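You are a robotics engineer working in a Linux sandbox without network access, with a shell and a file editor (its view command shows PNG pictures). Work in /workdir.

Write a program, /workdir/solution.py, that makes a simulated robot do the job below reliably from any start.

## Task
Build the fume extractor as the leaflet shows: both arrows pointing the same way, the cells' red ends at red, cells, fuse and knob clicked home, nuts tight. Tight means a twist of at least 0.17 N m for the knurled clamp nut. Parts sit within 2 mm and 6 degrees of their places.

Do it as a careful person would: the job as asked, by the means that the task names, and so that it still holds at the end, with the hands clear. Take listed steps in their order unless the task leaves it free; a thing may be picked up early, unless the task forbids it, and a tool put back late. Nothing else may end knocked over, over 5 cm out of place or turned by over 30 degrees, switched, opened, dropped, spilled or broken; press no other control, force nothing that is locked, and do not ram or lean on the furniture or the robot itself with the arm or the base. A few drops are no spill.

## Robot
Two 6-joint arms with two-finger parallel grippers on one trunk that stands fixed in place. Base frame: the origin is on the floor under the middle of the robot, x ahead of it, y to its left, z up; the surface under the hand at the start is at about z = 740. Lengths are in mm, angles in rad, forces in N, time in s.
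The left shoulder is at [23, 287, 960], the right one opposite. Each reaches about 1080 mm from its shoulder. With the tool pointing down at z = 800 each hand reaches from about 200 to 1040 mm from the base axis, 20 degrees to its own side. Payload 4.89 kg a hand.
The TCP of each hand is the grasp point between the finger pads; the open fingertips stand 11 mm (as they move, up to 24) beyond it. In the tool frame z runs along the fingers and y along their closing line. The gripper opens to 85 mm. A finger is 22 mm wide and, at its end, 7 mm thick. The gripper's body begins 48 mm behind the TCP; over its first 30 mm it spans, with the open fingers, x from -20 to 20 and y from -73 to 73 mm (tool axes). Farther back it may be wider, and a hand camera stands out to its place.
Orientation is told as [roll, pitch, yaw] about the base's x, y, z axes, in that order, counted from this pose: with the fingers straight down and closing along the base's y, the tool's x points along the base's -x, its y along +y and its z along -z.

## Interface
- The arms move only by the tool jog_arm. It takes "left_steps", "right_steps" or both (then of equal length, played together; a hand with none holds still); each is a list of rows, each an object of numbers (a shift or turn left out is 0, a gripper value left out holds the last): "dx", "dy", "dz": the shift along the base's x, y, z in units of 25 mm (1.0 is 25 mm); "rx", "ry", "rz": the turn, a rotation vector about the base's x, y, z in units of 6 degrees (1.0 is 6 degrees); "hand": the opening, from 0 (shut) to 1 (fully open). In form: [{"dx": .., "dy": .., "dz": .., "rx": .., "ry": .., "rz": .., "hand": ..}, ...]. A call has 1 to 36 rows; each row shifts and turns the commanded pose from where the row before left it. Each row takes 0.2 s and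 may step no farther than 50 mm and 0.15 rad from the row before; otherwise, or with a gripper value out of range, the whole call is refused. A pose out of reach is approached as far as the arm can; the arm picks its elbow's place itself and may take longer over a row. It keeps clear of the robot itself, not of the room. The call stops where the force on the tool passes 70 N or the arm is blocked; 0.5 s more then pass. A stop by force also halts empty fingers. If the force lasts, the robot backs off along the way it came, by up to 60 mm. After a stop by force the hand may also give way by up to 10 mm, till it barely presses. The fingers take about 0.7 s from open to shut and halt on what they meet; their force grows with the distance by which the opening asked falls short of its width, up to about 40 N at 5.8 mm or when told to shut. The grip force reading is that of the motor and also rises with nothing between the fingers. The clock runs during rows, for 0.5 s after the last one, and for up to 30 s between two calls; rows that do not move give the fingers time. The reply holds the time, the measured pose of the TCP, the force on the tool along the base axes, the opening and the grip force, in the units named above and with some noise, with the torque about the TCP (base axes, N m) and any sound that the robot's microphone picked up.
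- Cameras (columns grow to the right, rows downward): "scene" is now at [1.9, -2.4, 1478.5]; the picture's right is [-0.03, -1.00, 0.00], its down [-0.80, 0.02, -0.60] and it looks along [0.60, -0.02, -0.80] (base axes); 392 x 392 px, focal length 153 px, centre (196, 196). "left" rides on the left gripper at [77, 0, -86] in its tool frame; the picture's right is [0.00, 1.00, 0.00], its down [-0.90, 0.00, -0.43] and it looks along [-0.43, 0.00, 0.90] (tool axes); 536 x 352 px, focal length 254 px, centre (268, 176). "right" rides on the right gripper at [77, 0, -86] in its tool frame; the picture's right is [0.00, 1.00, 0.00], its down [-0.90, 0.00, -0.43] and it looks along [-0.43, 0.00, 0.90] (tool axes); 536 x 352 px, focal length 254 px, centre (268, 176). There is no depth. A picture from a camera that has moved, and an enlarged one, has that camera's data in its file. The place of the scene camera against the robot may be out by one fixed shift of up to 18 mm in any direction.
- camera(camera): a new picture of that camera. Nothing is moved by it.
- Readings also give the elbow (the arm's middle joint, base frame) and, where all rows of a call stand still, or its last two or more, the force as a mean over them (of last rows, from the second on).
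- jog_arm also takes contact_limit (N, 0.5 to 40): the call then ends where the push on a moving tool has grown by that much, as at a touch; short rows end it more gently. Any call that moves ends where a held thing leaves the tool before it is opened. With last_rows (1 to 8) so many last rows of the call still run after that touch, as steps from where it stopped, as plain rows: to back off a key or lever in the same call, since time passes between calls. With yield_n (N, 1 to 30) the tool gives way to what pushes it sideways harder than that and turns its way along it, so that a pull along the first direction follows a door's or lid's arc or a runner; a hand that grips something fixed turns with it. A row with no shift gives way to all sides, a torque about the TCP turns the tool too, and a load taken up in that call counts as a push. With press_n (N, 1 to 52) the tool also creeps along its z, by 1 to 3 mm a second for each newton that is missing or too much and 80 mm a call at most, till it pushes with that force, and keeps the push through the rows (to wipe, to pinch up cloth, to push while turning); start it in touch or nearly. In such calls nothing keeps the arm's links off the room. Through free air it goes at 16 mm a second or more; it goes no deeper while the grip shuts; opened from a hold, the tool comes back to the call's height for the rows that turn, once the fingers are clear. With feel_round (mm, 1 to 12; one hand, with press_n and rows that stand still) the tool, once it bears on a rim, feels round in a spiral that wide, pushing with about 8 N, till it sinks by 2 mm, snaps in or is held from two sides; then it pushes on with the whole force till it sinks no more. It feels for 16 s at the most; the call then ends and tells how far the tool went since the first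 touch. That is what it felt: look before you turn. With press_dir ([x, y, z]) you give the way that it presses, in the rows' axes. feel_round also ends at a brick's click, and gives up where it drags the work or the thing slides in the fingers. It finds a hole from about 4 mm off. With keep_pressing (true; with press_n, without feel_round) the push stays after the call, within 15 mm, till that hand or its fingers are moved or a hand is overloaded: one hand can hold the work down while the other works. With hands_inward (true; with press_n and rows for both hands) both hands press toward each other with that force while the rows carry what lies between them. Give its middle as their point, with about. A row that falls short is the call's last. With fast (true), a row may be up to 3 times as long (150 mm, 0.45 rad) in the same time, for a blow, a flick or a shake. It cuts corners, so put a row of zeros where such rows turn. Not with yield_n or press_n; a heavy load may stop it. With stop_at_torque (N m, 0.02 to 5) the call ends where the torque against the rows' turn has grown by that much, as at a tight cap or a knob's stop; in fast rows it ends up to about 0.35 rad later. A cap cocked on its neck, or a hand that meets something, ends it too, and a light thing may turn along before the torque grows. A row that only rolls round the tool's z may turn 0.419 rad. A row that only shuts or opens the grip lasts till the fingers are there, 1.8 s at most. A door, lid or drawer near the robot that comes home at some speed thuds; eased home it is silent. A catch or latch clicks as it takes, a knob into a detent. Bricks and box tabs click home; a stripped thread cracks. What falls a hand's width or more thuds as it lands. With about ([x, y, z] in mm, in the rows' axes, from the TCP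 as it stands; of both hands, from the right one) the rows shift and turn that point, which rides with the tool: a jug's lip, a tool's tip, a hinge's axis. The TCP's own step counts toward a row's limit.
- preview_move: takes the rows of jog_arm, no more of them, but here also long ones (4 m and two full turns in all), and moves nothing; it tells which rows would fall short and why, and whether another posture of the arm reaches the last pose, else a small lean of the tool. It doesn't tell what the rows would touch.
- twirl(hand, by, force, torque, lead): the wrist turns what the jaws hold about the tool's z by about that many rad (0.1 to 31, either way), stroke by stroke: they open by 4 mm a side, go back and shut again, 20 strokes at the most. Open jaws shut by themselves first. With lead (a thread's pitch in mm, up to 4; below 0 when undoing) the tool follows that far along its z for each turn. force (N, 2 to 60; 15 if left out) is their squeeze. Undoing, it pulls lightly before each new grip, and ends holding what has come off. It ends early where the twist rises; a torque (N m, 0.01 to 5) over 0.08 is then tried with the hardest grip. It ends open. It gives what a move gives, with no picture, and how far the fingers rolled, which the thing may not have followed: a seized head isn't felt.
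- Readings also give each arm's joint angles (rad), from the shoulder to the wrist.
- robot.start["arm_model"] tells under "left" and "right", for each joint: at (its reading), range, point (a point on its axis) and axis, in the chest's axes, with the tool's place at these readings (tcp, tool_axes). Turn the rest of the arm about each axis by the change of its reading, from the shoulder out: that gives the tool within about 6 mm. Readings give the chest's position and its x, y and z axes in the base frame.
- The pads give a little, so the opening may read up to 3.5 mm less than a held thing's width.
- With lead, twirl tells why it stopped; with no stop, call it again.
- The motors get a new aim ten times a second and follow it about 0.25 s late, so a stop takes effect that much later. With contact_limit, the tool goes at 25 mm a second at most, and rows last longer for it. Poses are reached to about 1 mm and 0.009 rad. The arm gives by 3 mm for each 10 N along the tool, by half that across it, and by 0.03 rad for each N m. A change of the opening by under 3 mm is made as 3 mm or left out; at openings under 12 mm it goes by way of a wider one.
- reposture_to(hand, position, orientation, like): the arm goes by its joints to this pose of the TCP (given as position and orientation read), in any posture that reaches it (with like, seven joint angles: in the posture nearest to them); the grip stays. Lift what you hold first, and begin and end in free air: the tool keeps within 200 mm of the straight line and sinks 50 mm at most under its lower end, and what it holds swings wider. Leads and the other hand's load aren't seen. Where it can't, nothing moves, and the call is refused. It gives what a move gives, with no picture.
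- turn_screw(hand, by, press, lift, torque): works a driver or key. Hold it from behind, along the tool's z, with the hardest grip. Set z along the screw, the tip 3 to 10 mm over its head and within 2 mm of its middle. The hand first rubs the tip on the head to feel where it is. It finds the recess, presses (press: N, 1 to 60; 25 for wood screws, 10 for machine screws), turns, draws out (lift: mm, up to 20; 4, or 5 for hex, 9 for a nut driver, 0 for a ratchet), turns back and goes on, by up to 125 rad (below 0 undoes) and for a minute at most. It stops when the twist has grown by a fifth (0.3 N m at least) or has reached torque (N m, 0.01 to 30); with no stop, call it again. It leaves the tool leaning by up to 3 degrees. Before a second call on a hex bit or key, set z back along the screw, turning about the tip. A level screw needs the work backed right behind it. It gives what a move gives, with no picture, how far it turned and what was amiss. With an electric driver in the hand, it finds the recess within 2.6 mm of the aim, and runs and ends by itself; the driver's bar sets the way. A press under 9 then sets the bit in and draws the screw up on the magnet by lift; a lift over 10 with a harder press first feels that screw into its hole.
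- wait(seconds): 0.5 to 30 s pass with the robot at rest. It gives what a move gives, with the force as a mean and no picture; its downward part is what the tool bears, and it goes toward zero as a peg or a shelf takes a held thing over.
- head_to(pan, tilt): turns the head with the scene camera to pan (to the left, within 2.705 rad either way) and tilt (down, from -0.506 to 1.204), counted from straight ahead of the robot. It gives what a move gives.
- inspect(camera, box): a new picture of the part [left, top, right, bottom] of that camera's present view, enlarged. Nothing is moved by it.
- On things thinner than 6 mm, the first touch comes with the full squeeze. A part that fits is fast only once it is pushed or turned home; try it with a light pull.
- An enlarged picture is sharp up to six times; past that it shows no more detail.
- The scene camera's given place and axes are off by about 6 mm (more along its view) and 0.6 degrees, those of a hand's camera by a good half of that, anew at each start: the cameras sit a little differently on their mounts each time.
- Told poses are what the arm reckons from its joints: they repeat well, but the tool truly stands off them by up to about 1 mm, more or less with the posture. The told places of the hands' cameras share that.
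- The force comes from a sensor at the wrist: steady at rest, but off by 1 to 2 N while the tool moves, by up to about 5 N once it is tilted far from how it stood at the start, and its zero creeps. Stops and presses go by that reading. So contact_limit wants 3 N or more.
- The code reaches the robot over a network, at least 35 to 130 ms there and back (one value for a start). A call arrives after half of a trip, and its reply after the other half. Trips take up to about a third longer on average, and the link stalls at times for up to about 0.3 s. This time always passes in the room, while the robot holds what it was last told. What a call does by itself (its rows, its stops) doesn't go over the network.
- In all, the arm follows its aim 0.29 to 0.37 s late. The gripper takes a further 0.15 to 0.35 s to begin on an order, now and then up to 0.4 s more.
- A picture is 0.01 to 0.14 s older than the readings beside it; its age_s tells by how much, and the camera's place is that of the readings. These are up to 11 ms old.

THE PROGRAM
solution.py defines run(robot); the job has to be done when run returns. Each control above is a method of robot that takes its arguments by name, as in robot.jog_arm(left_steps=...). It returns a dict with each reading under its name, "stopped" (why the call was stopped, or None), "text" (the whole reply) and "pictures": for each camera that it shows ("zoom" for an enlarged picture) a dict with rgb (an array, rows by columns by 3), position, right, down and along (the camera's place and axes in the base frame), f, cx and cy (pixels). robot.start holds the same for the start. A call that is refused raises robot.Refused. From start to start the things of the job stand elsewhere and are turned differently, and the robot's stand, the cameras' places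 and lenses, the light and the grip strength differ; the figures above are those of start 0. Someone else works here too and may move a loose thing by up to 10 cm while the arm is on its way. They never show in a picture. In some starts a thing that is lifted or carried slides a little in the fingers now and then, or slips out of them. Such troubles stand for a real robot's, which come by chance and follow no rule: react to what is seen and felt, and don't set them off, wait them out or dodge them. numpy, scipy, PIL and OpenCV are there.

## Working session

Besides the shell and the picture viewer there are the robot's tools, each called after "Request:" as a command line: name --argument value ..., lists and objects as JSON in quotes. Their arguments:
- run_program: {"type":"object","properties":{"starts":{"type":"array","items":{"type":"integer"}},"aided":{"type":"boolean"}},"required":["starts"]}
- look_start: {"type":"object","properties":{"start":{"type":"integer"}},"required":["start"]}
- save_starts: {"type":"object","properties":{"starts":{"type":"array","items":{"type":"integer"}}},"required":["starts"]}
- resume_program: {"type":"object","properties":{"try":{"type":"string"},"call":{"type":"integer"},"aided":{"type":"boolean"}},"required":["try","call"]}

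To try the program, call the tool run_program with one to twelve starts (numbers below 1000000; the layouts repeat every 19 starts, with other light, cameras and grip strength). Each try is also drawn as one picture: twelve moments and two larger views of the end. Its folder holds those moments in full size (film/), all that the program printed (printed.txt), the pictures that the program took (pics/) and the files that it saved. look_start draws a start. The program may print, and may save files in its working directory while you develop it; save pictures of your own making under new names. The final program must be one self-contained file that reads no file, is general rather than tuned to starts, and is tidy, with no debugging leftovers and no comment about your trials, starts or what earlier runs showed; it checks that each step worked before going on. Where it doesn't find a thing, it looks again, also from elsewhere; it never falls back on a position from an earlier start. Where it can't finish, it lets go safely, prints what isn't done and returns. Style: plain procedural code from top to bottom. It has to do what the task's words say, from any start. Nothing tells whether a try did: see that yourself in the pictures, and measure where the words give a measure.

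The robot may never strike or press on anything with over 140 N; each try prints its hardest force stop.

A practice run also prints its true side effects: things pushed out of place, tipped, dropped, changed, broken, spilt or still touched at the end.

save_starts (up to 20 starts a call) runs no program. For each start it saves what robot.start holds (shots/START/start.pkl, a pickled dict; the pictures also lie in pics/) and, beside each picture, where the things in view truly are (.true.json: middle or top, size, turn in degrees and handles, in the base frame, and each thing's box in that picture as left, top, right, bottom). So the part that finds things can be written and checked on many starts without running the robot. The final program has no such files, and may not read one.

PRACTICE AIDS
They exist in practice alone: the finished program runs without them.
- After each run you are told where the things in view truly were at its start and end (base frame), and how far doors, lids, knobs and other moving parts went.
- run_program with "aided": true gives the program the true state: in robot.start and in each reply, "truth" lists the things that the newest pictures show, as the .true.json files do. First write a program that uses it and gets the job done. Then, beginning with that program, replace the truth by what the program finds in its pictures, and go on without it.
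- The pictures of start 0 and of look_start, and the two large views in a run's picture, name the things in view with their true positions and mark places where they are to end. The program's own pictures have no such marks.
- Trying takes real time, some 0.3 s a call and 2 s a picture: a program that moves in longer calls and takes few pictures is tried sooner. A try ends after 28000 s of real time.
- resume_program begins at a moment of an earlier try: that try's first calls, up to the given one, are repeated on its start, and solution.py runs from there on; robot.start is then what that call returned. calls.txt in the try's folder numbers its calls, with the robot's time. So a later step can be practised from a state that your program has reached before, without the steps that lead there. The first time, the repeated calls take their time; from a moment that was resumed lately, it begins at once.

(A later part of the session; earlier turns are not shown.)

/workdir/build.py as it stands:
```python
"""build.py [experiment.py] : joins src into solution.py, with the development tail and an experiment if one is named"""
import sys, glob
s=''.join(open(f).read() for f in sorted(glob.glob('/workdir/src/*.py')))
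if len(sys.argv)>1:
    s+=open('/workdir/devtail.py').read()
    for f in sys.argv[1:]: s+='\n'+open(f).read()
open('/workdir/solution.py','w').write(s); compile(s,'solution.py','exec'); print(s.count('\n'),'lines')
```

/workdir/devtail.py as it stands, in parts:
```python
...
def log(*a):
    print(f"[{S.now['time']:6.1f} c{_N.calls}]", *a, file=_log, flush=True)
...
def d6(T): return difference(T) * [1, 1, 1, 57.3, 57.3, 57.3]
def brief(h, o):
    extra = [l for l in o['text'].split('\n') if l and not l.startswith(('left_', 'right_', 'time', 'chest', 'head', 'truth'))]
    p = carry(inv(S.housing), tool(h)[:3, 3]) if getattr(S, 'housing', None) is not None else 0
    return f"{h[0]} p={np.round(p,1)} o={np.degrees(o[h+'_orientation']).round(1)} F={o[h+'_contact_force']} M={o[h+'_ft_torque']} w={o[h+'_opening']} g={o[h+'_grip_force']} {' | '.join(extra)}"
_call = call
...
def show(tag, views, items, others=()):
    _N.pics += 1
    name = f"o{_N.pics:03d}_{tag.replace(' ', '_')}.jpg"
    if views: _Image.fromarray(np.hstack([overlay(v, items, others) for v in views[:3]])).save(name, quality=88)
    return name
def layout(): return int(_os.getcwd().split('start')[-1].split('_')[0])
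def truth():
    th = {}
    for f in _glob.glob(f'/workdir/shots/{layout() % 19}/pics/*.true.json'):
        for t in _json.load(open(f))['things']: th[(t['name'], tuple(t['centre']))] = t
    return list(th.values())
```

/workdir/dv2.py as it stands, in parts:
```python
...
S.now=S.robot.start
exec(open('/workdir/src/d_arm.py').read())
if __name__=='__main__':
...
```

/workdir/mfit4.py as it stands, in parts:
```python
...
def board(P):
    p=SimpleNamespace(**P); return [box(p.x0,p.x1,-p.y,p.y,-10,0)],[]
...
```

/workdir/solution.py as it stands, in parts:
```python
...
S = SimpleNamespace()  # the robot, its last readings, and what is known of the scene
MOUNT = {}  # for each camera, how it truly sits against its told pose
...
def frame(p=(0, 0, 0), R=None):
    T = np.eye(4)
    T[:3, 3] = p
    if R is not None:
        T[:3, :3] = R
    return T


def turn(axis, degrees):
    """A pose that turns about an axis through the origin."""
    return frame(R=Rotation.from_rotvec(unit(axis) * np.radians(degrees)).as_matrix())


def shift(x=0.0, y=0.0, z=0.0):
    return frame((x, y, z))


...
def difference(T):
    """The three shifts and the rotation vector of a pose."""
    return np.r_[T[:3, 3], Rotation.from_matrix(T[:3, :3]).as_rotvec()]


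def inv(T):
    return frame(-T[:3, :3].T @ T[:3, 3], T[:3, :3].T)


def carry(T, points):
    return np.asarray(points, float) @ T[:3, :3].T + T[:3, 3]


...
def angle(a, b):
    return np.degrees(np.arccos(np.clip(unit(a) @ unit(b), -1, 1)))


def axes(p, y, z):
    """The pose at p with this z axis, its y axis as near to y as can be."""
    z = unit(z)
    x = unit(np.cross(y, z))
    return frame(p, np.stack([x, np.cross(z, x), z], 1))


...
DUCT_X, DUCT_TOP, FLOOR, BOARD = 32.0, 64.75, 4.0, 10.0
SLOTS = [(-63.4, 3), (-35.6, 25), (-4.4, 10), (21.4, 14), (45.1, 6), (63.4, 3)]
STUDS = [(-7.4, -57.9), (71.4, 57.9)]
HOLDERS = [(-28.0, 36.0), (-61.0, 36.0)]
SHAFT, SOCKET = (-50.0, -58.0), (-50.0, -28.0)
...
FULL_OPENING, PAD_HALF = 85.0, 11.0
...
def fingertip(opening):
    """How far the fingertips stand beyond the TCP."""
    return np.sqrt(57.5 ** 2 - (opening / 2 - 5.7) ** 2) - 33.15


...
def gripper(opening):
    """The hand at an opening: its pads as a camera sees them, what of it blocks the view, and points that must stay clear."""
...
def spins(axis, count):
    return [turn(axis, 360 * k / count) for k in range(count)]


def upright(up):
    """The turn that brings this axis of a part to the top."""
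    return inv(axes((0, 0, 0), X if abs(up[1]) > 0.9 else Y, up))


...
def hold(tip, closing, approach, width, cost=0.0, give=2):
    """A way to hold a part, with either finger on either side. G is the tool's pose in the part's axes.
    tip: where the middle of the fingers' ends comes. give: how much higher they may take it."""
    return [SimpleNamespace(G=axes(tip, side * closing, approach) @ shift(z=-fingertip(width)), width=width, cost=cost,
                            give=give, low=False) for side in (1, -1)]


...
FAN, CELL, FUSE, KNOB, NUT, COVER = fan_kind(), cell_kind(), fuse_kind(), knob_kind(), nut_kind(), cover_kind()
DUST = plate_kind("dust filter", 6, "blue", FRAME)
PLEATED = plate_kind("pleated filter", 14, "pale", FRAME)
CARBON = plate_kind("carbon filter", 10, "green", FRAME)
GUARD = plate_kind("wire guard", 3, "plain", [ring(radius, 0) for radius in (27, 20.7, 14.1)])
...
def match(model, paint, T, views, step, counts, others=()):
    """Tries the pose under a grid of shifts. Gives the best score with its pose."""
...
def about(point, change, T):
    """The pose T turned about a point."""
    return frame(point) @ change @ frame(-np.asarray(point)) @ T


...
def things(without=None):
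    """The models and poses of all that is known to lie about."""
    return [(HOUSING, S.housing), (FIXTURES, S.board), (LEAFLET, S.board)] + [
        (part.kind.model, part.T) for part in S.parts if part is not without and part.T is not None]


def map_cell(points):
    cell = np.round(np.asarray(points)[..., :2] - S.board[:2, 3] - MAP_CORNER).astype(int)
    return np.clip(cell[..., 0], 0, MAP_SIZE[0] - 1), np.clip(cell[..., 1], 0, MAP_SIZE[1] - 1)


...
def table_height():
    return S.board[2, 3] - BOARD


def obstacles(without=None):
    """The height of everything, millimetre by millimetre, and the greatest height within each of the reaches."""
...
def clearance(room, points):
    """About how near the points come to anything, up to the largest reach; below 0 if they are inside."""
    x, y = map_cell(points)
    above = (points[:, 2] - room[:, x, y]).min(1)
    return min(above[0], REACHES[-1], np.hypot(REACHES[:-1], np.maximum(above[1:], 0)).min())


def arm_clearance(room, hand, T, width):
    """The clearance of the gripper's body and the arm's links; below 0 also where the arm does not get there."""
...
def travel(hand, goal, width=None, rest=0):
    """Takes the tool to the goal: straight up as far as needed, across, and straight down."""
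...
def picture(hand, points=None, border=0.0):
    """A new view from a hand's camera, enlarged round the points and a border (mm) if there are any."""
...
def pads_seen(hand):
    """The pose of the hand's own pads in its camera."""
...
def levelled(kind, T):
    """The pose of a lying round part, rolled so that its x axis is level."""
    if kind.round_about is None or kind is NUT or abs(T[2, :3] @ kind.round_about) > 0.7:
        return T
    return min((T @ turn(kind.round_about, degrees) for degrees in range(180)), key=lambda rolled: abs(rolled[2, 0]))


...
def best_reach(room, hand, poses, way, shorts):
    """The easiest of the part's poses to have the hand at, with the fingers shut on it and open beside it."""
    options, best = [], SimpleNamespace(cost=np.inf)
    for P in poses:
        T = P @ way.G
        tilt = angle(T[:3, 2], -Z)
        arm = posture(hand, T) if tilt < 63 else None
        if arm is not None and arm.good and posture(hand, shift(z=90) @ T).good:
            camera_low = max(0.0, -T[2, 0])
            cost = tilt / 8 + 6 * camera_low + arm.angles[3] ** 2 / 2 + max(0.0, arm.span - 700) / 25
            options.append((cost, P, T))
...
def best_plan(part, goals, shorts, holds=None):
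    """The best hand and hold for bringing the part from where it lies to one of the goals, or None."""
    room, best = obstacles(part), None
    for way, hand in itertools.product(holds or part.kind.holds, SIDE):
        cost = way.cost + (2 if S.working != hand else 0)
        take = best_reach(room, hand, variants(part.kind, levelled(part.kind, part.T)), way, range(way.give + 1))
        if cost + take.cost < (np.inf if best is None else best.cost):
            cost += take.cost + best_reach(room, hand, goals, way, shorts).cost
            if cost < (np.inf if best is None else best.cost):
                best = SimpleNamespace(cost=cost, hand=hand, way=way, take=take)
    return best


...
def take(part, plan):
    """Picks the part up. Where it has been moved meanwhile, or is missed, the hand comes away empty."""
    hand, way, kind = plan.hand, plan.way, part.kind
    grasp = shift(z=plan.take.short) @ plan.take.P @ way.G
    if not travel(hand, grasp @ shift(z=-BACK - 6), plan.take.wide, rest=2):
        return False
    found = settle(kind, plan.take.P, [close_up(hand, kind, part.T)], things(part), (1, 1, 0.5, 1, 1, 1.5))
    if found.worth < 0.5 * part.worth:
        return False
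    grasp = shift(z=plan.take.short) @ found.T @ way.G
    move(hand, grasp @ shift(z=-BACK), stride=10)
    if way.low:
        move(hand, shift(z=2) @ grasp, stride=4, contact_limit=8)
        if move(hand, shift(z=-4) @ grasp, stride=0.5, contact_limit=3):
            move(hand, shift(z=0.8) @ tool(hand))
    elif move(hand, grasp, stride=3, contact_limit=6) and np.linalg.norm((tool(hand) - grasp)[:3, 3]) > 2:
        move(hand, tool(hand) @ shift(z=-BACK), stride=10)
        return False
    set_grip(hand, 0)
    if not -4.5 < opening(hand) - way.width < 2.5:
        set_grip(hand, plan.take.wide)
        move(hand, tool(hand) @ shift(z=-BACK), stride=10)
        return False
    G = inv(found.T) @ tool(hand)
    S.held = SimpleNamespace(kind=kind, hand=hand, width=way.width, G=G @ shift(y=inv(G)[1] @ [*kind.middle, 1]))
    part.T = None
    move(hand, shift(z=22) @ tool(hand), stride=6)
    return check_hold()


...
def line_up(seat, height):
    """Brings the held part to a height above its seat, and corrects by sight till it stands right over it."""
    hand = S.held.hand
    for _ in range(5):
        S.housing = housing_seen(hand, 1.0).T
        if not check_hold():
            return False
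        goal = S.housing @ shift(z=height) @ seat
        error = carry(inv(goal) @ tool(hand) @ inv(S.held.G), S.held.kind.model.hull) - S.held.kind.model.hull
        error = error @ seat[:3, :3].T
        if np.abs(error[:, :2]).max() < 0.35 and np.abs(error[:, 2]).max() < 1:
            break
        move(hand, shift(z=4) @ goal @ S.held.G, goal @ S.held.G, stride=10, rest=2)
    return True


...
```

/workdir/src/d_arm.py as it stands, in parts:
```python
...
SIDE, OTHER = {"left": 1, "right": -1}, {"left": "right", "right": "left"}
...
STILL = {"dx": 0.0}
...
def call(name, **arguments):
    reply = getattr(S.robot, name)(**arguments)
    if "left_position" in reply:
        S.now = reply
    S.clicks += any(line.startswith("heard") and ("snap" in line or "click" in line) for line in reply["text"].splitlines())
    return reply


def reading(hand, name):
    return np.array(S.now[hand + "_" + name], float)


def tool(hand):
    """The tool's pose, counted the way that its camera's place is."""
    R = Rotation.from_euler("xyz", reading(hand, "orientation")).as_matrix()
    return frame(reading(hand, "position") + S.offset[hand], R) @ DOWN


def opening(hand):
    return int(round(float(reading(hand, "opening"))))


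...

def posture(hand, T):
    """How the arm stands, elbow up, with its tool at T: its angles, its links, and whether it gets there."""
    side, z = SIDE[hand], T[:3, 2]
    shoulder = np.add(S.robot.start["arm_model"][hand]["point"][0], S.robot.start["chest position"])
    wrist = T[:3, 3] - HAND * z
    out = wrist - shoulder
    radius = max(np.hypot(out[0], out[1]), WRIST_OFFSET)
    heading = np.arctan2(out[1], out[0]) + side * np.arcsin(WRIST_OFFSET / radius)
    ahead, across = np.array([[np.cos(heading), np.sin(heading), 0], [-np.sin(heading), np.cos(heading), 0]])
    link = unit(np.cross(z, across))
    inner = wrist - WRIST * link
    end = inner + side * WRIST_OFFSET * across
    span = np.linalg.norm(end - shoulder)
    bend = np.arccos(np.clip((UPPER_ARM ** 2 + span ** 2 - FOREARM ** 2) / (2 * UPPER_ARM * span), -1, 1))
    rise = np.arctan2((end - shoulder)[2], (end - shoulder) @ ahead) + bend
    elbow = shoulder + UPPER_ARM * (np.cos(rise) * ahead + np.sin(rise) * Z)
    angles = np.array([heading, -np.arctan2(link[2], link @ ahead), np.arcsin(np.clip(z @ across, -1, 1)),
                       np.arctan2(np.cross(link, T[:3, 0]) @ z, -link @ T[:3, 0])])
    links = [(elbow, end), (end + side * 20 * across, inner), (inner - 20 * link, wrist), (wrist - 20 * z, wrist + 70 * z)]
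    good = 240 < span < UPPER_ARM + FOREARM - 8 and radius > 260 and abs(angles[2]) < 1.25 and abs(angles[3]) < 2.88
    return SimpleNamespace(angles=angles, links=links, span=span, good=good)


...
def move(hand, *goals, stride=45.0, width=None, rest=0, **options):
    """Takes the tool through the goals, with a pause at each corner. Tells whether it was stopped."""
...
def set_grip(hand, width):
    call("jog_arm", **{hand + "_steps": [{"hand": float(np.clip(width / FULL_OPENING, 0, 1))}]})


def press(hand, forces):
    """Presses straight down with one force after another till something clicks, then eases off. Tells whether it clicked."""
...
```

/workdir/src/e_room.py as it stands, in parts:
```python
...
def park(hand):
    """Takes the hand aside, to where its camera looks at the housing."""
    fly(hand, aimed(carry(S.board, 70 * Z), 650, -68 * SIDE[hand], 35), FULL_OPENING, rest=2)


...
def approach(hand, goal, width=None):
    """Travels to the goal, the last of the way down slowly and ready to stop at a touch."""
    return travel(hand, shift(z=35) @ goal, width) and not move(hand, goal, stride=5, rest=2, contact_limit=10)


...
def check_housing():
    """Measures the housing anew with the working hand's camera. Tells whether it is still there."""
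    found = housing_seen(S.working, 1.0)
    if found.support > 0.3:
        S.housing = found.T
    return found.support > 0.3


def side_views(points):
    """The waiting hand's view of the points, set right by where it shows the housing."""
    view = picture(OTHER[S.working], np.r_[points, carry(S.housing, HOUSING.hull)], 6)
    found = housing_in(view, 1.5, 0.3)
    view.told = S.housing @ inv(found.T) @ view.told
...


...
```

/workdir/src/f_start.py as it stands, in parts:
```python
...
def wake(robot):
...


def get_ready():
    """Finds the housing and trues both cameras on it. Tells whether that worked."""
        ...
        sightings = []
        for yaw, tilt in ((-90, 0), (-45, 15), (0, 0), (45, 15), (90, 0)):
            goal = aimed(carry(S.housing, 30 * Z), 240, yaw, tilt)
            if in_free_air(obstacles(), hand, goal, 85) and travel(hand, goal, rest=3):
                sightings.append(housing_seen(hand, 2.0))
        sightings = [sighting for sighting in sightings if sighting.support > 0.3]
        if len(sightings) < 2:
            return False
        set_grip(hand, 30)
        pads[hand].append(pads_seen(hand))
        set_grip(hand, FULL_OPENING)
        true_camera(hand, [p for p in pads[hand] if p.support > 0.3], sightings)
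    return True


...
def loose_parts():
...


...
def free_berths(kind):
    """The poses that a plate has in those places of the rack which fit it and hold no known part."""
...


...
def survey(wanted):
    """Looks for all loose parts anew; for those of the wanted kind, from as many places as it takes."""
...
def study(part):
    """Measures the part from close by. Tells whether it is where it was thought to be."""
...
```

```bash
cd /workdir && python3 - <<'E'
s=open('src/f_start.py').read()
s=s.replace('''        set_grip(hand, 30)
        pads[hand].append(pads_seen(hand))
        set_grip(hand, FULL_OPENING)
''','''        pads[hand].append(pads_seen(hand))
''')
open('src/f_start.py','w').write(s)
s=open('src/d_arm.py').read()
s=s.replace('''def posture(hand, T):''','''def held_pose():
    return tool(S.held.hand) @ inv(S.held.G)


def posture(hand, T):''')
open('src/d_arm.py','w').write(s)
E
cat > src/g_plan.py <<'E'


# ---------------------------------------------------------------- choosing how to take a part and set it down

BACK = 14.0  # how far the fingers go in and out along their length


def levelled(kind, T):
    """The pose of a lying round part, rolled so that its x axis is level."""
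    if kind.round_about is None or kind is NUT or abs(T[2, :3] @ kind.round_about) > 0.7:
        return T
    return min((T @ turn(kind.round_about, degrees) for degrees in range(180)), key=lambda rolled: abs(rolled[2, 0]))


def variants(kind, T):
    return [T @ same for same in kind.alike]


def best_reach(room, hand, poses, way, shorts):
    """The easiest of the part's poses to have the hand at, with the fingers shut on it and open beside it.
    shorts: how far above that pose the hand may stay."""
    options, best = [], SimpleNamespace(cost=np.inf)
    for P in poses:
        T = P @ way.G
        arm = posture(hand, T) if T[2, 2] < -np.cos(np.radians(63)) else None
        if arm is not None and arm.good and posture(hand, shift(z=90) @ T).good:
            camera_low = max(0.0, -T[2, 0])
            cost = angle(T[:3, 2], -Z) / 8 + 6 * camera_low + arm.angles[3] ** 2 / 2 + max(0.0, arm.span - 700) / 25
            options.append((cost, P, T))
    for cost, P, T in sorted(options, key=lambda option: option[0]):
        if cost + 2 >= best.cost:
            break
        for short, gap in itertools.product(shorts, (6, 4, 2.5)):
            at, wide = shift(z=short) @ T, max(12, round(way.width + 2 * gap)) if way.width else 0
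            total = cost + 2 * short + 6 - gap
            if total + 2 >= best.cost:
                continue
            fingers = np.r_[gripper(round(way.width)).fingers, gripper(wide).fingers]
            if clearance(room, carry(at, fingers)) < 0.2:
                continue
            beside = min(clearance(room, carry(shift(z=3) @ at, fingers)),
                         clearance(room, carry(at @ shift(z=-BACK), gripper(wide).fingers)))
            body = min(arm_clearance(room, hand, pose, wide) for pose in (at, at @ shift(z=-BACK)))
            total += 7 / np.clip(beside, 0.1, 3.5) + max(0.0, 6 - body)
            if beside > 0.5 and body >= 2 and total < best.cost:
                best = SimpleNamespace(cost=total, P=P, short=short, wide=wide)
    return best


def best_plan(part, goals, shorts, holds):
    """The best hand and hold for bringing the part from where it lies to one of the goals, or None."""
    room, best, least = obstacles(part), None, np.inf
    poses = variants(part.kind, levelled(part.kind, part.T))
    for way, hand in itertools.product(holds, SIDE):
        cost = way.cost + 2 * (S.working != hand) + 6 * sum(way is failed for failed in part.failed)
        if cost < least:
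            take = best_reach(room, hand, poses, way, range(way.give + 1))
            cost += take.cost
        if cost < least:
            cost += best_reach(room, hand, goals, way, shorts).cost
        if cost < least:
            best, least = SimpleNamespace(cost=cost, hand=hand, way=way, take=take), cost
    return best


def free_place(near):
    """A roomy place on the table in front of the board."""
    room = cv2.distanceTransform((obstacles()[0] < table_height() + 1).astype(np.uint8), cv2.DIST_L2, 3)
    places = carry(S.board, [(x, y, -BOARD) for x in (-230, -260, -290) for y in range(-150, 151, 25)])
    return max(places, key=lambda place: min(room[map_cell(place)], 90) - 0.05 * np.linalg.norm(place - near))


def resting_poses(part, up):
    """Poses in which the part can be set down with this axis up."""
    kind = part.kind
    if kind.thick and up is Z:
        return [T for berth in free_berths(kind) for T in variants(kind, berth)]
    rest = upright(up) @ frame(-kind.middle)
    place = frame(free_place(part.last) - Z * carry(rest, kind.model.hull)[:, 2].min())
    yaws = (0,) if up is kind.round_about else range(0, 360, 30)
    return [T for yaw in yaws for T in variants(kind, place @ turn(Z, yaw) @ rest)]


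# ---------------------------------------------------------------- taking, holding and letting go

def grips(hand, width):
    return max(1.2, width - 4.5) < reading(hand, "opening") < width + 2.5


def close_in(hand, grasp, way, wide):
    """Brings the open fingers round the part; for a flat part, till they are just clear of the ground."""
    move(hand, grasp @ shift(z=-BACK), stride=10)
    if not way.low:
        return not move(hand, grasp, stride=3, rest=2, contact_limit=6) or np.linalg.norm((tool(hand) - grasp)[:3, 3]) < 2
    growth = fingertip(way.width) - fingertip(wide)
    touch = grasp @ shift(z=growth)
    if move(hand, shift(z=2) @ touch, stride=3, rest=2, contact_limit=8):
        return False
    move(hand, shift(z=-5) @ touch, stride=0.5, contact_limit=3)
    move(hand, shift(z=0.6) @ tool(hand) @ shift(z=-growth), rest=1)
    return True


def take(part, plan):
    """Picks the part up. Where it has been moved meanwhile, or is missed, the hand comes away empty."""
    hand, way, kind, lifted = plan.hand, plan.way, part.kind, shift(z=plan.take.short)
    if not approach(hand, lifted @ plan.take.P @ way.G @ shift(z=-BACK - 6), plan.take.wide):
        return False
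    view = picture(hand, carry(part.T, kind.model.hull), 8)
    level = frame(kind.middle, plan.take.P[:3, :3].T)
    found = settle(kind, plan.take.P, [view], things(part), (1, 1, 0.3, 0.3, 0.3, 1), pivot=level)
    if found.worth < 0.4 * part.worth:
        return False
    if close_in(hand, lifted @ found.T @ way.G, way, plan.take.wide):
        set_grip(hand, 0)
    if not grips(hand, way.width):
        let_go(plan.take.wide)
        return False
    G = inv(found.T) @ tool(hand)
    S.held = SimpleNamespace(kind=kind, hand=hand, width=way.width, G=G @ shift(y=inv(G)[1] @ [*kind.middle, 1]))
    part.T = None
    return not move(hand, shift(z=22) @ tool(hand), stride=6) and grips(hand, way.width)


def check_hold():
    """Measures in new pictures how the part sits in the fingers. Tells whether it is still there."""
    held, kind, hand = S.held, S.held.kind, S.held.hand
    if not grips(hand, held.width):
        return False
    hull, others = carry(held_pose(), kind.model.hull), things()
    views = [picture(hand, hull, 9)] + side_views(hull)
    pads = tool(hand) @ shift(z=fingertip(held.width) - 5)
    slid = [about(pads[:3, 3], turn(pads[:3, 1], degrees), held_pose()) for degrees in range(-24, 25, 4)]
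    rough = max((match(kind.model, kind.paint, T, views, 1.2, (8, 0, 8), others, pads[:3, :3]) for T in slid), key=lambda r: r[0])[1]
    kept, moved = (settle(kind, T, views, others, (1.5, 0.5, 1.5, 0.7, 4, 0.7), pivot=inv(T) @ pads) for T in (held_pose(), rough))
    found = moved if moved.worth > kept.worth + 0.02 else kept
    if found.worth > 0.2:
        held.G = inv(found.T) @ tool(hand)
    return found.worth > 0.2


def let_go(wide):
    S.held = None
    set_grip(S.working, wide)
    move(S.working, tool(S.working) @ shift(z=-BACK), stride=7)


def put_down(part):
    """Sets down whatever is in the fingers, the right way up if the hand can manage that."""
    held, hand = S.held, S.held.hand
    part.last = tool(hand)[:3, 3]
    if reading(hand, "opening") < 1.2:
        return let_go(30)
    room = obstacles()
    reaches = (best_reach(room, hand, resting_poses(part, up), held, range(0, 12, 2)) for up in part.kind.ups)
    reach = next((reach for reach in reaches if reach.cost < np.inf), None)
    if reach is not None:
        goal, wide = reach.P, reach.wide
    else:
        goal, wide = frame(free_place(part.last) - Z * (carry(held_pose(), held.kind.model.hull) - part.last)[:, 2].min()
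                           - part.last) @ held_pose(), min(FULL_OPENING, opening(hand) + 12)
    if approach(hand, shift(z=6) @ goal @ held.G):
        move(hand, shift(z=-14) @ tool(hand), stride=1, contact_limit=3)
    part.last = carry(held_pose(), part.kind.middle)
    part.T = held_pose() if reading(hand, "opening") > 1.2 else None
    let_go(wide)


def turn_over(part):
    """Moves a part that cannot be built in from where it lies. Tells whether it found a way."""
    for up in part.kind.ups:
        plan = best_plan(part, resting_poses(part, up), range(3), part.kind.holds)
        if plan is not None:
            if not take(part, plan):
                part.failed.append(plan.way)
            if S.held is not None:
                put_down(part)
            return True
    return False
E
cat > src/h_jobs.py <<'E'


# ---------------------------------------------------------------- building a part in

def step(name, kind, seat, entry, rest=0.0, shorts=(0,), force=0):
    """seat: the part's place in the housing's axes. entry: how high above it the part first meets its guides.
    rest: how high it sits before it is fastened. shorts: how far above the seat it may be let go. force: what clicks it home."""
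    return SimpleNamespace(name=name, kind=kind, seat=seat, entry=entry, rest=rest, shorts=shorts, force=force)


def slot_step(name, kind, slot):
    return step(name, kind, shift(DUCT_X, SLOTS[slot][0], 34), 61, shorts=range(0, 30 if kind.thick else 7))


STEPS = [slot_step("fan", FAN, 1), slot_step("dust filter", DUST, 4), slot_step("pleated filter", PLEATED, 3),
         slot_step("carbon filter", CARBON, 2), slot_step("outlet guard", GUARD, 0), slot_step("inlet guard", GUARD, 5),
         step("inner cell", CELL, shift(*HOLDERS[0], 17) @ shift(y=0.7), 15, 7, range(0, 7, 2), 16),
         step("outer cell", CELL, shift(*HOLDERS[1], 17) @ shift(y=0.7), 15, 7, range(0, 7, 2), 16),
         step("fuse", FUSE, shift(*SOCKET, 25.6), 6.5, 1.2, range(3), 26),
         step("knob", KNOB, shift(*SHAFT, 25.2), 10.1, 1, range(3), 16),
         step("cover", COVER, shift(DUCT_X, 0, 65.3), 8.5),
         step("near nut", NUT, shift(*STUDS[0], 69.3), 5, 3.8), step("far nut", NUT, shift(*STUDS[1], 69.3), 5, 3.8)]
PUSH = hold(np.zeros(3), X, -Z, 0)[0]
TIGHT = 0.24


def height_over(seat):
    middle = S.held.kind.middle
    return carry(inv(S.housing) @ held_pose(), middle)[2] - carry(seat, middle)[2]


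def line_up(seat, height):
    """Brings the held part to a height above its seat, and corrects by sight till it stands right over it."""
    hand, hull = S.held.hand, S.held.kind.model.hull
    for _ in range(4):
        goal = S.housing @ shift(z=height) @ seat @ S.held.G
        if move(hand, shift(z=4) @ goal, stride=10) or move(hand, goal, stride=4, rest=3):
            return False
        if not check_housing() or not check_hold():
            return False
        error = carry(inv(S.housing) @ held_pose(), hull) - carry(shift(z=height) @ seat, hull)
        if np.abs(error[:, :2]).max() < 0.4 and np.abs(error[:, 2]).max() < 1.2:
            break
    return True


def sink(seat, entry, lowest):
    """Lowers the held part into its guides till it meets something or has come down to the lowest height."""
    hand = S.held.hand
    for height, stride, limit in ((entry - 6, 1, 4), (lowest + 5, 4, 8), (lowest, 1, 4)):
        way_down = height_over(seat) - max(height, lowest)
        if way_down > 0.5 and move(hand, shift(z=-way_down) @ tool(hand), stride=stride, contact_limit=limit):
            break
    return height_over(seat)


def coaxial(G):
    """Whether a nut held this way turns about its own axis with the wrist."""
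    return angle(G[:3, 2], -Z) < 4 and np.linalg.norm((G @ [0, 0, fingertip(23) - 5, 1])[:2]) < 1.2


def put_in(part, job):
    """Carries the held part to its seat, fastens it if the hold allows, and lets go. Tells whether it got in."""
    held, hand = S.held, S.held.hand
    shorts = [*job.shorts, job.shorts[-1] + 1]
    put = best_reach(obstacles(), hand, variants(job.kind, S.housing @ job.seat), held, shorts)
    if put.cost == np.inf or not travel(hand, shift(z=job.entry + 16) @ put.P @ held.G, rest=2):
        return False
    if not check_housing() or not check_hold() or (job.kind is NUT and not coaxial(held.G)):
        return False
    near = [P for P in variants(job.kind, S.housing @ job.seat) if np.linalg.norm(difference(inv(P) @ held_pose())[3:]) < 0.6]
    put = best_reach(obstacles(), hand, near, held, shorts)
    if put.cost == np.inf:
        return False
    seat, lowest = inv(S.housing) @ put.P, put.short or -2
    for attempt in range(3):
        if not line_up(seat, job.entry + 3):
            return False
        height = sink(seat, job.entry, lowest)
        if height > job.entry - 3 > job.rest and attempt and grips(hand, held.width):
            call("jog_arm", **{hand + "_steps": [STILL] * 3}, press_n=6, press_dir=[0, 0, -1], feel_round=2)
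            press(hand, ())
            height = sink(seat, job.entry, lowest)
        if not grips(hand, held.width):
            return False
        if height < max(job.rest, put.short) + 2.5:
            break
        move(hand, shift(z=job.entry + 7 - height) @ tool(hand), stride=6)
    else:
        return False
    if job.kind is NUT:
        part.fast = screw_down(hand)
    elif job.force and put.short == 0 and angle(tool(hand)[:3, 2], -Z) < 32:
        part.fast = press(hand, (job.force, 26))
    part.T, part.pushes = S.housing @ seat, 0
    let_go(put.wide if job.kind is not NUT else opening(hand))
    return True


def bring(part, job):
    """Takes the part and builds it in, or else leaves it lying better. Tells whether there was any way to take it."""
    holds = [way for way in job.kind.holds if job.kind is not NUT or coaxial(way.G)]
    plan = best_plan(part, variants(job.kind, S.housing @ job.seat), job.shorts, holds)
    if plan is None:
        return turn_over(part)
    part.fast = False
    if not (take(part, plan) and put_in(part, job)):
        part.failed.append(plan.way)
        if S.held is not None:
            put_down(part)
    return True


def screw_down(hand):
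    """Twirls the nut under the fingers. Tells whether it got tight."""
    for _ in range(2):
        reply = call("twirl", hand=hand, by=24, torque=TIGHT, lead=0.8)
        if reply["stopped"] or reply.get("fingers rolled", 0) < 23:
            return True
    return False


def fasten(part, job):
    """Comes back to a part that sits in its guides: screws a nut down, and pushes any other home with the shut fingers."""
    hand, room = S.working, obstacles(part)
    if job.kind is NUT:
        way, poses = NUT.holds[0], variants(NUT, S.housing @ shift(z=misfit(part, job)[1]) @ job.seat)
    else:
        top = np.r_[carry(part.T, job.kind.middle)[:2], carry(part.T, job.kind.model.hull)[:, 2].max()]
        way, poses = PUSH, [frame(top, S.housing[:3, :3]) @ spin for spin in spins(Z, 8)]
    reach = best_reach(room, hand, poses, way, range(2))
    if reach.cost == np.inf or not approach(hand, reach.P @ way.G @ shift(z=-BACK if job.kind is NUT else -6), reach.wide):
        return
    if job.kind is NUT:
        part.fast = close_in(hand, reach.P @ way.G, way, reach.wide) and screw_down(hand)
    else:
        move(hand, tool(hand) @ shift(z=12), stride=1, contact_limit=4)
        press(hand, (job.force, 26, 36) if job.force else (8,))
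        part.fast = True
    move(hand, tool(hand) @ shift(z=-BACK), stride=7)


def misfit(part, job):
    """How far the part is off its seat: sideways, upward, and in degrees."""
    kind, T = job.kind, inv(S.housing) @ part.T
    offset = carry(T, kind.middle) - carry(job.seat, kind.middle)
    if kind.round_about is not None:
        tilt = angle(T[:3, :3] @ kind.round_about, job.seat[:3, :3] @ kind.round_about)
    else:
        tilt = np.degrees(min(np.linalg.norm(difference(inv(job.seat) @ V)[3:]) for V in variants(kind, T)))
    return np.hypot(offset[0], offset[1]), offset[2], tilt


def build_in(job):
    """Goes on from whatever it sees till a part sits fast in the seat. Tells whether it does."""
    searches = 0
    for _ in range(16):
        parts = [part for part in loose_parts() if part.kind is job.kind]
        if any(part.T is None for part in parts) and searches < 6:
            searches += 1
            survey(job.kind)
        parts = [part for part in parts if part.T is not None]
        if not parts and searches == 6:
            return False
        part = min(parts, key=lambda part: len(part.failed) + (misfit(part, job)[0] > 5) * 99, default=None)
        if part is None or not study(part):
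            continue
        if misfit(part, job)[0] < 10:
            check_housing()
        sideways, up, tilt = misfit(part, job)
        if sideways < 1.7 and up < 1.5 and tilt < 4.5 and (part.fast or not job.rest):
            part.built = True
            return True
        if sideways < 3 and tilt < 15 and up < max(job.rest + 2.5, job.entry - 6) and part.pushes < 3:
            part.pushes += 1
            fasten(part, job)
        elif not bring(part, job):
            return False
    return False


def run(robot):
    wake(robot)
    if not get_ready():
        print("Not done: nothing is built, for the housing was not found.")
        return
    S.parts = [SimpleNamespace(kind=kind, T=None, last=S.board[:3, 3], worth=0.0, built=False, fast=False, pushes=0, failed=[])
               for kind in (CELL, CELL, CARBON, DUST, COVER, FAN, KNOB, FUSE, NUT, NUT, PLEATED, GUARD, GUARD)]
    left = list(STEPS)
    while left and build_in(left[0]):
        left.pop(0)
    park(S.working)
    print("Not done: " + ", ".join(job.name for job in left) + "." if left else "The fume extractor is built.")
E
python3 - <<'E'
s=open('/workdir/devtail.py').read()
s=s[:s.index('def layout()')]
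s=s.replace("""    return f"{h[0]} p=""","""    extra = [l.split('; the commanded')[0] for l in extra if 'joints allow' not in l]
    return f"{h[0]} p=""")
s+='''
def layout(): return int(_os.getcwd().split('start')[-1].split('_')[0])
KINDS={'fan':FAN,'dust':DUST,'pleated':PLEATED,'carbon':CARBON,'guard':GUARD,'cell':CELL,'fuse':FUSE,'knob':KNOB,'cover':COVER,'nut':NUT}
_settle=settle
def settle(kind,T,views,others,*a,**k):
    r=_settle(kind,T,views,others,*a,**k)
    if not getattr(_N,'quiet',0): log('settle',kind.name,f'w {r.worth:.2f} sup {r.support:.2f} col {r.colour:.2f} n {r.count} moved',d6(inv(T)@r.T),show(kind.name,views,[(kind.model,r.T)],others))
    return r
_rec=recognise
def recognise(kind,poses,views,others,*a,**k):
    _N.quiet=1; t=_time.time(); r=_rec(kind,poses,views,others,*a,**k); _N.quiet=0
    log('recognise',kind.name,len(views),f'w {r.worth:.2f} sup {r.support:.2f} col {r.colour:.2f} n {r.count} at',carry(inv(S.board)@r.T,kind.middle),'up',r.T[2,:3],f'{_time.time()-t:.1f}s',show('r_'+kind.name,views,[(kind.model,r.T)],others)); return r
_hs=housing_in
def housing_in(v,*a):
    r=_hs(v,*a); log('housing',v.camera,round(r.support,2),d6(inv(S.housing)@r.T)); return r
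_bp=best_plan
def best_plan(part,goals,*a,**k):
    t=_time.time(); p=_bp(part,goals,*a,**k)
    log('plan',part.kind.name,f'{_time.time()-t:.1f}s',p and f'cost {p.cost:.1f} {p.hand} hold {[w is p.way for w in part.kind.holds].index(True)} take {p.take.cost:.1f} short {p.take.short} wide {p.take.wide}'); return p
_ch=check_hold
def check_hold():
    G=S.held.G; r=_ch(); log('hold',r,'change in tool',d6(inv(S.held.G)@G)); return r
_mf=misfit
def _trace(name,arg=lambda *a:'',loud=lambda r:False):
    f=globals()[name]
    def g(*a,**k):
        log('>>',name,arg(*a)); r=f(*a,**k); log('<<',name,r)
        if loud(r): _N.notes.append(f"{name}({arg(*a)})")
        return r
    globals()[name]=g
_N.notes=[]; _pn=lambda p,*a:p.kind.name; _bad=lambda r:r is False; _any=lambda r:True
_trace('survey',lambda k:k.name,_any); _trace('study',_pn,_bad); _trace('take',_pn,_bad); _trace('put_in',_pn,_bad); _trace('put_down',_pn,_any); _trace('turn_over',_pn,_any)
_trace('fasten',_pn,_any); _trace('line_up'); _trace('sink'); _trace('press'); _trace('screw_down')
_bi=build_in
def build_in(job):
    log('=======',job.name); before=[id(p) for p in S.parts if p.built]; r=_bi(job)
    new=[p for p in S.parts if p.built and id(p) not in before]
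    log('======= done',job.name,r,new and np.round(_mf(new[0],job),2))
    _pickle.dump(dict(S={k:v for k,v in vars(S).items() if k not in('robot','parts')},parts=[{**vars(p),'kind':[n for n,k in KINDS.items() if k is p.kind][0],'failed':[]} for p in S.parts],MOUNT=MOUNT,start={k:v for k,v in S.robot.start.items()},calls=_N.calls),open(f'state{[j is job for j in STEPS].index(True)+1}.pkl','wb'))
    return r
_run=run
def run(robot):
    try: _run(robot)
    finally: print('t',round(S.now['time']),'real',round(_time.time()-_N.t0),'notes',' '.join(_N.notes))
'''
open('/workdir/devtail.py','w').write(s)
E
echo "" > x0.py; python3 build.py x0.py; python3 -m pyflakes solution.py 2>&1 | head; nproc; free -m
```

```text
1611 lines
python3.13: No module named pyflakes
2
               total        used        free      shared  buff/cache   available
Mem:            3984         272        3793          13          85        3712
Swap:              0           0           0
```

```bash
cd /workdir && (nohup sh -c 'for i in $(seq 1 40); do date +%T; top -bn1 | head -12 | tail -7 | cut -c1-110; sleep 30; done' > mon.txt 2>&1 &)
```

```text
(no output)
```

Request:
run_program --starts '[7,1,0,6]'

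```text
start 7: the program ran to its end; ended at 341 s after 240 calls; force stops 0; side effects: none; picture: runs/012_start7/film.png
truly, at the start (base frame, mm): wire guard middle [593.0, 205.0, 780.0], turned 0.0 degrees; dust filter middle [695.0, 205.0, 780.0], turned 0.0 degrees; pleated filter middle [785.0, 205.0, 780.0], turned 0.0 degrees; carbon filter middle [549.0, 205.0, 780.0], turned 0.0 degrees; fan insert middle [643.0, 205.0, 780.0], turned 0.0 degrees; wire guard middle [739.0, 205.0, 780.0], turned 0.0 degrees; duct cover middle [739.0, -115.0, 771.0], turned 0.0 degrees; lithium cell middle [635.0, -115.0, 763.0], turned -90.0 degrees; knurled clamp nut middle [500.0, -98.0, 748.0], turned 120.0 degrees; lithium cell middle [595.0, -115.0, 763.0], turned -90.0 degrees; knurled clamp nut middle [501.0, -176.0, 748.0], turned -64.0 degrees; flat fuse middle [467.0, 135.0, 742.0], turned 17.0 degrees; speed control knob middle [536.0, -35.0, 758.0], turned 6.0 degrees; yellow towel middle [661.0, 431.0, 762.0], its own corners [[713.0, 542.0, 747.0], [617.0, 530.0, 741.0], [600.0, 473.0, 749.0], [739.0, 339.0, 741.0]], 20% lying open; extractor housing middle [673.0, 45.0, 787.0], turned -90.0 degrees; extractor kit board middle [671.0, 45.0, 752.0], turned -90.0 degrees
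truly, at the end (base frame, mm): wire guard middle [593.0, 205.0, 780.0], turned 0.0 degrees; dust filter middle [706.0, 90.0, 785.0], turned 90.0 degrees; pleated filter middle [705.0, 67.0, 785.0], turned 90.0 degrees; carbon filter middle [549.0, 205.0, 780.0], turned 0.0 degrees; fan insert middle [706.0, 9.0, 785.0], turned -90.0 degrees; wire guard middle [739.0, 205.0, 780.0], turned 0.0 degrees; duct cover middle [739.0, -115.0, 771.0], turned 0.0 degrees; lithium cell middle [635.0, -115.0, 763.0], turned -90.0 degrees; knurled clamp nut middle [500.0, -98.0, 748.0], turned 120.0 degrees; lithium cell middle [595.0, -115.0, 763.0], turned -90.0 degrees; knurled clamp nut middle [501.0, -176.0, 748.0], turned -64.0 degrees; flat fuse middle [467.0, 135.0, 742.0], turned 17.0 degrees; speed control knob middle [536.0, -35.0, 758.0], turned 6.0 degrees; teal t-shirt middle [618.0, -529.0, 786.0], its own corners (two of the hem, then the upper outer ends) [[519.0, -486.0, 742.0], [551.0, -505.0, 741.0], [521.0, -569.0, 770.0], [521.0, -554.0, 744.0]], the middle of its top edge [676.0, -550.0, 818.0], 12% lying open; yellow towel middle [661.0, 431.0, 762.0], its own corners [[713.0, 542.0, 747.0], [617.0, 530.0, 741.0], [600.0, 473.0, 749.0], [739.0, 339.0, 741.0]], 20% lying open
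Not done: carbon filter, outlet guard, inlet guard, inner cell, outer cell, fuse, knob, cover, near nut, far nut.
t 341 real 363 notes survey(fan) take(pleated filter) put_down(pleated filter) survey(pleated filter) turn_over(carbon filter)

start 1: the program ran to its end; ended at 614 s after 363 calls; force stops 0; side effects: none; picture: runs/012_start1/film.png
truly, at the start (base frame, mm): wire guard middle [643.0, 205.0, 780.0], turned 0.0 degrees; dust filter middle [745.0, 205.0, 780.0], turned 0.0 degrees; pleated filter middle [835.0, 205.0, 780.0], turned 0.0 degrees; carbon filter middle [599.0, 205.0, 780.0], turned 0.0 degrees; fan insert middle [693.0, 205.0, 780.0], turned 0.0 degrees; wire guard middle [789.0, 205.0, 780.0], turned 0.0 degrees; duct cover middle [789.0, -115.0, 771.0], turned 0.0 degrees; lithium cell middle [685.0, -115.0, 763.0], turned -90.0 degrees; knurled clamp nut middle [502.0, -124.0, 748.0], turned -126.0 degrees; lithium cell middle [625.0, -122.0, 759.0], turned -169.0 degrees; knurled clamp nut middle [539.0, -202.0, 748.0], turned 66.0 degrees; flat fuse middle [525.0, -46.0, 742.0], turned -100.0 degrees; speed control knob middle [606.0, -60.0, 758.0], turned -147.0 degrees; extractor housing middle [723.0, 45.0, 787.0], turned -90.0 degrees; extractor kit board middle [721.0, 45.0, 752.0], turned -90.0 degrees; yellow towel middle [711.0, 431.0, 762.0], its own corners [[763.0, 542.0, 747.0], [667.0, 530.0, 741.0], [650.0, 473.0, 749.0], [789.0, 339.0, 741.0]], 20% lying open
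truly, at the end (base frame, mm): wire guard middle [755.0, -18.0, 785.0], turned 90.0 degrees; dust filter middle [755.0, 90.0, 785.0], turned 90.0 degrees; pleated filter middle [755.0, 66.0, 785.0], turned 90.0 degrees; carbon filter middle [755.0, 41.0, 785.0], turned 89.0 degrees; fan insert middle [755.0, 9.0, 785.0], turned -90.0 degrees; wire guard middle [789.0, 205.0, 780.0], turned 0.0 degrees; duct cover middle [789.0, -115.0, 771.0], turned 0.0 degrees; lithium cell middle [685.0, -115.0, 763.0], turned -90.0 degrees; knurled clamp nut middle [502.0, -124.0, 748.0], turned -126.0 degrees; lithium cell middle [625.0, -121.0, 759.0], turned -169.0 degrees; knurled clamp nut middle [539.0, -202.0, 748.0], turned 66.0 degrees; flat fuse middle [525.0, -46.0, 742.0], turned -100.0 degrees; speed control knob middle [620.0, -3.0, 758.0], turned -145.0 degrees; yellow towel middle [711.0, 431.0, 762.0], its own corners [[763.0, 542.0, 747.0], [667.0, 530.0, 741.0], [650.0, 473.0, 749.0], [789.0, 339.0, 741.0]], 20% lying open; teal t-shirt middle [668.0, -529.0, 786.0], its own corners (two of the hem, then the upper outer ends) [[569.0, -486.0, 742.0], [601.0, -505.0, 741.0], [571.0, -569.0, 770.0], [571.0, -554.0, 744.0]], the middle of its top edge [726.0, -550.0, 818.0], 12% lying open
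Not done: inlet guard, inner cell, outer cell, fuse, knob, cover, near nut, far nut.
t 614 real 510 notes survey(fan) take(wire guard) take(wire guard) take(wire guard) take(wire guard) take(wire guard) study(wire guard) survey(wire guard) take(wire guard) take(wire guard) turn_over(wire guard)

start 0: the program ran to its end; ended at 443 s after 264 calls; force stops 0; side effects: none; picture: runs/012_start0/film.png
truly, at the start (base frame, mm): wire guard middle [543.0, 105.0, 780.0], turned 0.0 degrees; dust filter middle [645.0, 105.0, 780.0], turned 0.0 degrees; pleated filter middle [735.0, 105.0, 780.0], turned 0.0 degrees; carbon filter middle [499.0, 105.0, 780.0], turned 0.0 degrees; fan insert middle [752.0, 209.0, 752.0], turned -99.0 degrees; wire guard middle [689.0, 105.0, 780.0], turned 0.0 degrees; duct cover middle [665.0, -228.0, 770.0], turned -84.0 degrees; lithium cell middle [585.0, -215.0, 763.0], turned -90.0 degrees; knurled clamp nut middle [458.0, -212.0, 751.0], turned -76.0 degrees; lithium cell middle [545.0, -215.0, 763.0], turned -90.0 degrees; knurled clamp nut middle [411.0, -266.0, 748.0], turned 175.0 degrees; flat fuse middle [499.0, -95.0, 761.0], turned -90.0 degrees; speed control knob middle [450.0, -111.0, 748.0], turned -102.0 degrees; extractor housing middle [623.0, -55.0, 787.0], turned -90.0 degrees; yellow towel middle [611.0, 331.0, 762.0], its own corners [[663.0, 442.0, 747.0], [567.0, 430.0, 741.0], [550.0, 373.0, 749.0], [689.0, 239.0, 741.0]], 20% lying open; extractor kit board middle [621.0, -55.0, 752.0], turned -90.0 degrees
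truly, at the end (base frame, mm): wire guard middle [543.0, 105.0, 780.0], turned 0.0 degrees; dust filter middle [655.0, -10.0, 785.0], turned 90.0 degrees; pleated filter middle [735.0, 105.0, 780.0], turned 0.0 degrees; carbon filter middle [499.0, 105.0, 780.0], turned 0.0 degrees; fan insert middle [655.0, -91.0, 785.0], turned -90.0 degrees; wire guard middle [689.0, 105.0, 780.0], turned 0.0 degrees; duct cover middle [665.0, -228.0, 770.0], turned -84.0 degrees; lithium cell middle [585.0, -215.0, 763.0], turned -90.0 degrees; knurled clamp nut middle [458.0, -212.0, 751.0], turned -76.0 degrees; lithium cell middle [545.0, -215.0, 763.0], turned -90.0 degrees; knurled clamp nut middle [411.0, -266.0, 748.0], turned 175.0 degrees; speed control knob middle [450.0, -111.0, 748.0], turned -102.0 degrees; teal t-shirt middle [568.0, -629.0, 786.0], its own corners (two of the hem, then the upper outer ends) [[469.0, -586.0, 742.0], [501.0, -605.0, 741.0], [471.0, -669.0, 770.0], [471.0, -654.0, 744.0]], the middle of its top edge [626.0, -650.0, 818.0], 12% lying open; yellow towel middle [611.0, 331.0, 762.0], its own corners [[663.0, 442.0, 747.0], [567.0, 430.0, 741.0], [550.0, 373.0, 749.0], [689.0, 239.0, 741.0]], 20% lying open
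Not done: pleated filter, carbon filter, outlet guard, inlet guard, inner cell, outer cell, fuse, knob, cover, near nut, far nut.
t 443 real 413 notes survey(fan) put_down(fan) turn_over(fan) study(fan) survey(fan) put_down(fan) turn_over(fan) take(pleated filter) take(pleated filter) take(pleated filter) take(pleated filter) turn_over(pleated filter)

start 6: the program ran to its end; ended at 770 s after 487 calls; force stops 0; side effects: none; picture: runs/012_start6/film.png
truly, at the start (base frame, mm): wire guard middle [543.0, 205.0, 780.0], turned 0.0 degrees; dust filter middle [645.0, 205.0, 780.0], turned 0.0 degrees; pleated filter middle [735.0, 205.0, 780.0], turned 0.0 degrees; carbon filter middle [499.0, 205.0, 780.0], turned 0.0 degrees; fan insert middle [593.0, 205.0, 780.0], turned 0.0 degrees; wire guard middle [689.0, 205.0, 780.0], turned 0.0 degrees; duct cover middle [679.0, -184.0, 764.0], turned -77.0 degrees; lithium cell middle [585.0, -115.0, 763.0], turned -90.0 degrees; knurled clamp nut middle [456.0, -124.0, 748.0], turned -111.0 degrees; lithium cell middle [545.0, -115.0, 763.0], turned -90.0 degrees; knurled clamp nut middle [506.0, -170.0, 758.0], turned 69.0 degrees; flat fuse middle [413.0, 78.0, 742.0], turned 36.0 degrees; speed control knob middle [456.0, -56.0, 750.0], turned -67.0 degrees; teal t-shirt middle [568.0, -529.0, 786.0], its own corners (two of the hem, then the upper outer ends) [[469.0, -486.0, 742.0], [501.0, -505.0, 741.0], [471.0, -569.0, 770.0], [471.0, -554.0, 744.0]], the middle of its top edge [626.0, -550.0, 818.0], 12% lying open; extractor housing middle [623.0, 45.0, 787.0], turned -90.0 degrees; extractor kit board middle [621.0, 45.0, 752.0], turned -90.0 degrees
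truly, at the end (base frame, mm): wire guard middle [655.0, -19.0, 785.0], turned 90.0 degrees; dust filter middle [656.0, 89.0, 785.0], turned 90.0 degrees; pleated filter middle [656.0, 66.0, 785.0], turned 90.0 degrees; carbon filter middle [655.0, 40.0, 785.0], turned 90.0 degrees; fan insert middle [656.0, 9.0, 785.0], turned -90.0 degrees; wire guard middle [689.0, 205.0, 780.0], turned 0.0 degrees; duct cover middle [679.0, -184.0, 764.0], turned -77.0 degrees; lithium cell middle [585.0, -115.0, 763.0], turned -90.0 degrees; knurled clamp nut middle [456.0, -124.0, 748.0], turned -111.0 degrees; lithium cell middle [545.0, -115.0, 763.0], turned -90.0 degrees; knurled clamp nut middle [506.0, -170.0, 758.0], turned 69.0 degrees; flat fuse middle [413.0, 78.0, 742.0], turned 36.0 degrees; speed control knob middle [456.0, -56.0, 750.0], turned -67.0 degrees; teal t-shirt middle [568.0, -529.0, 786.0], its own corners (two of the hem, then the upper outer ends) [[469.0, -486.0, 742.0], [501.0, -505.0, 741.0], [471.0, -569.0, 770.0], [471.0, -554.0, 744.0]], the middle of its top edge [626.0, -550.0, 818.0], 12% lying open; yellow towel middle [611.0, 431.0, 762.0], its own corners [[663.0, 542.0, 747.0], [567.0, 530.0, 741.0], [550.0, 473.0, 749.0], [689.0, 339.0, 741.0]], 20% lying open
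Not done: inlet guard, inner cell, outer cell, fuse, knob, cover, near nut, far nut.
t 770 real 647 notes survey(fan) put_in(dust filter) put_down(dust filter) survey(dust filter) take(wire guard) take(wire guard) take(wire guard) take(wire guard) take(wire guard) take(wire guard) take(wire guard) take(wire guard) take(wire guard) take(wire guard) take(wire guard) take(wire guard) take(wire guard) take(wire guard) take(wire guard) take(wire guard)
```

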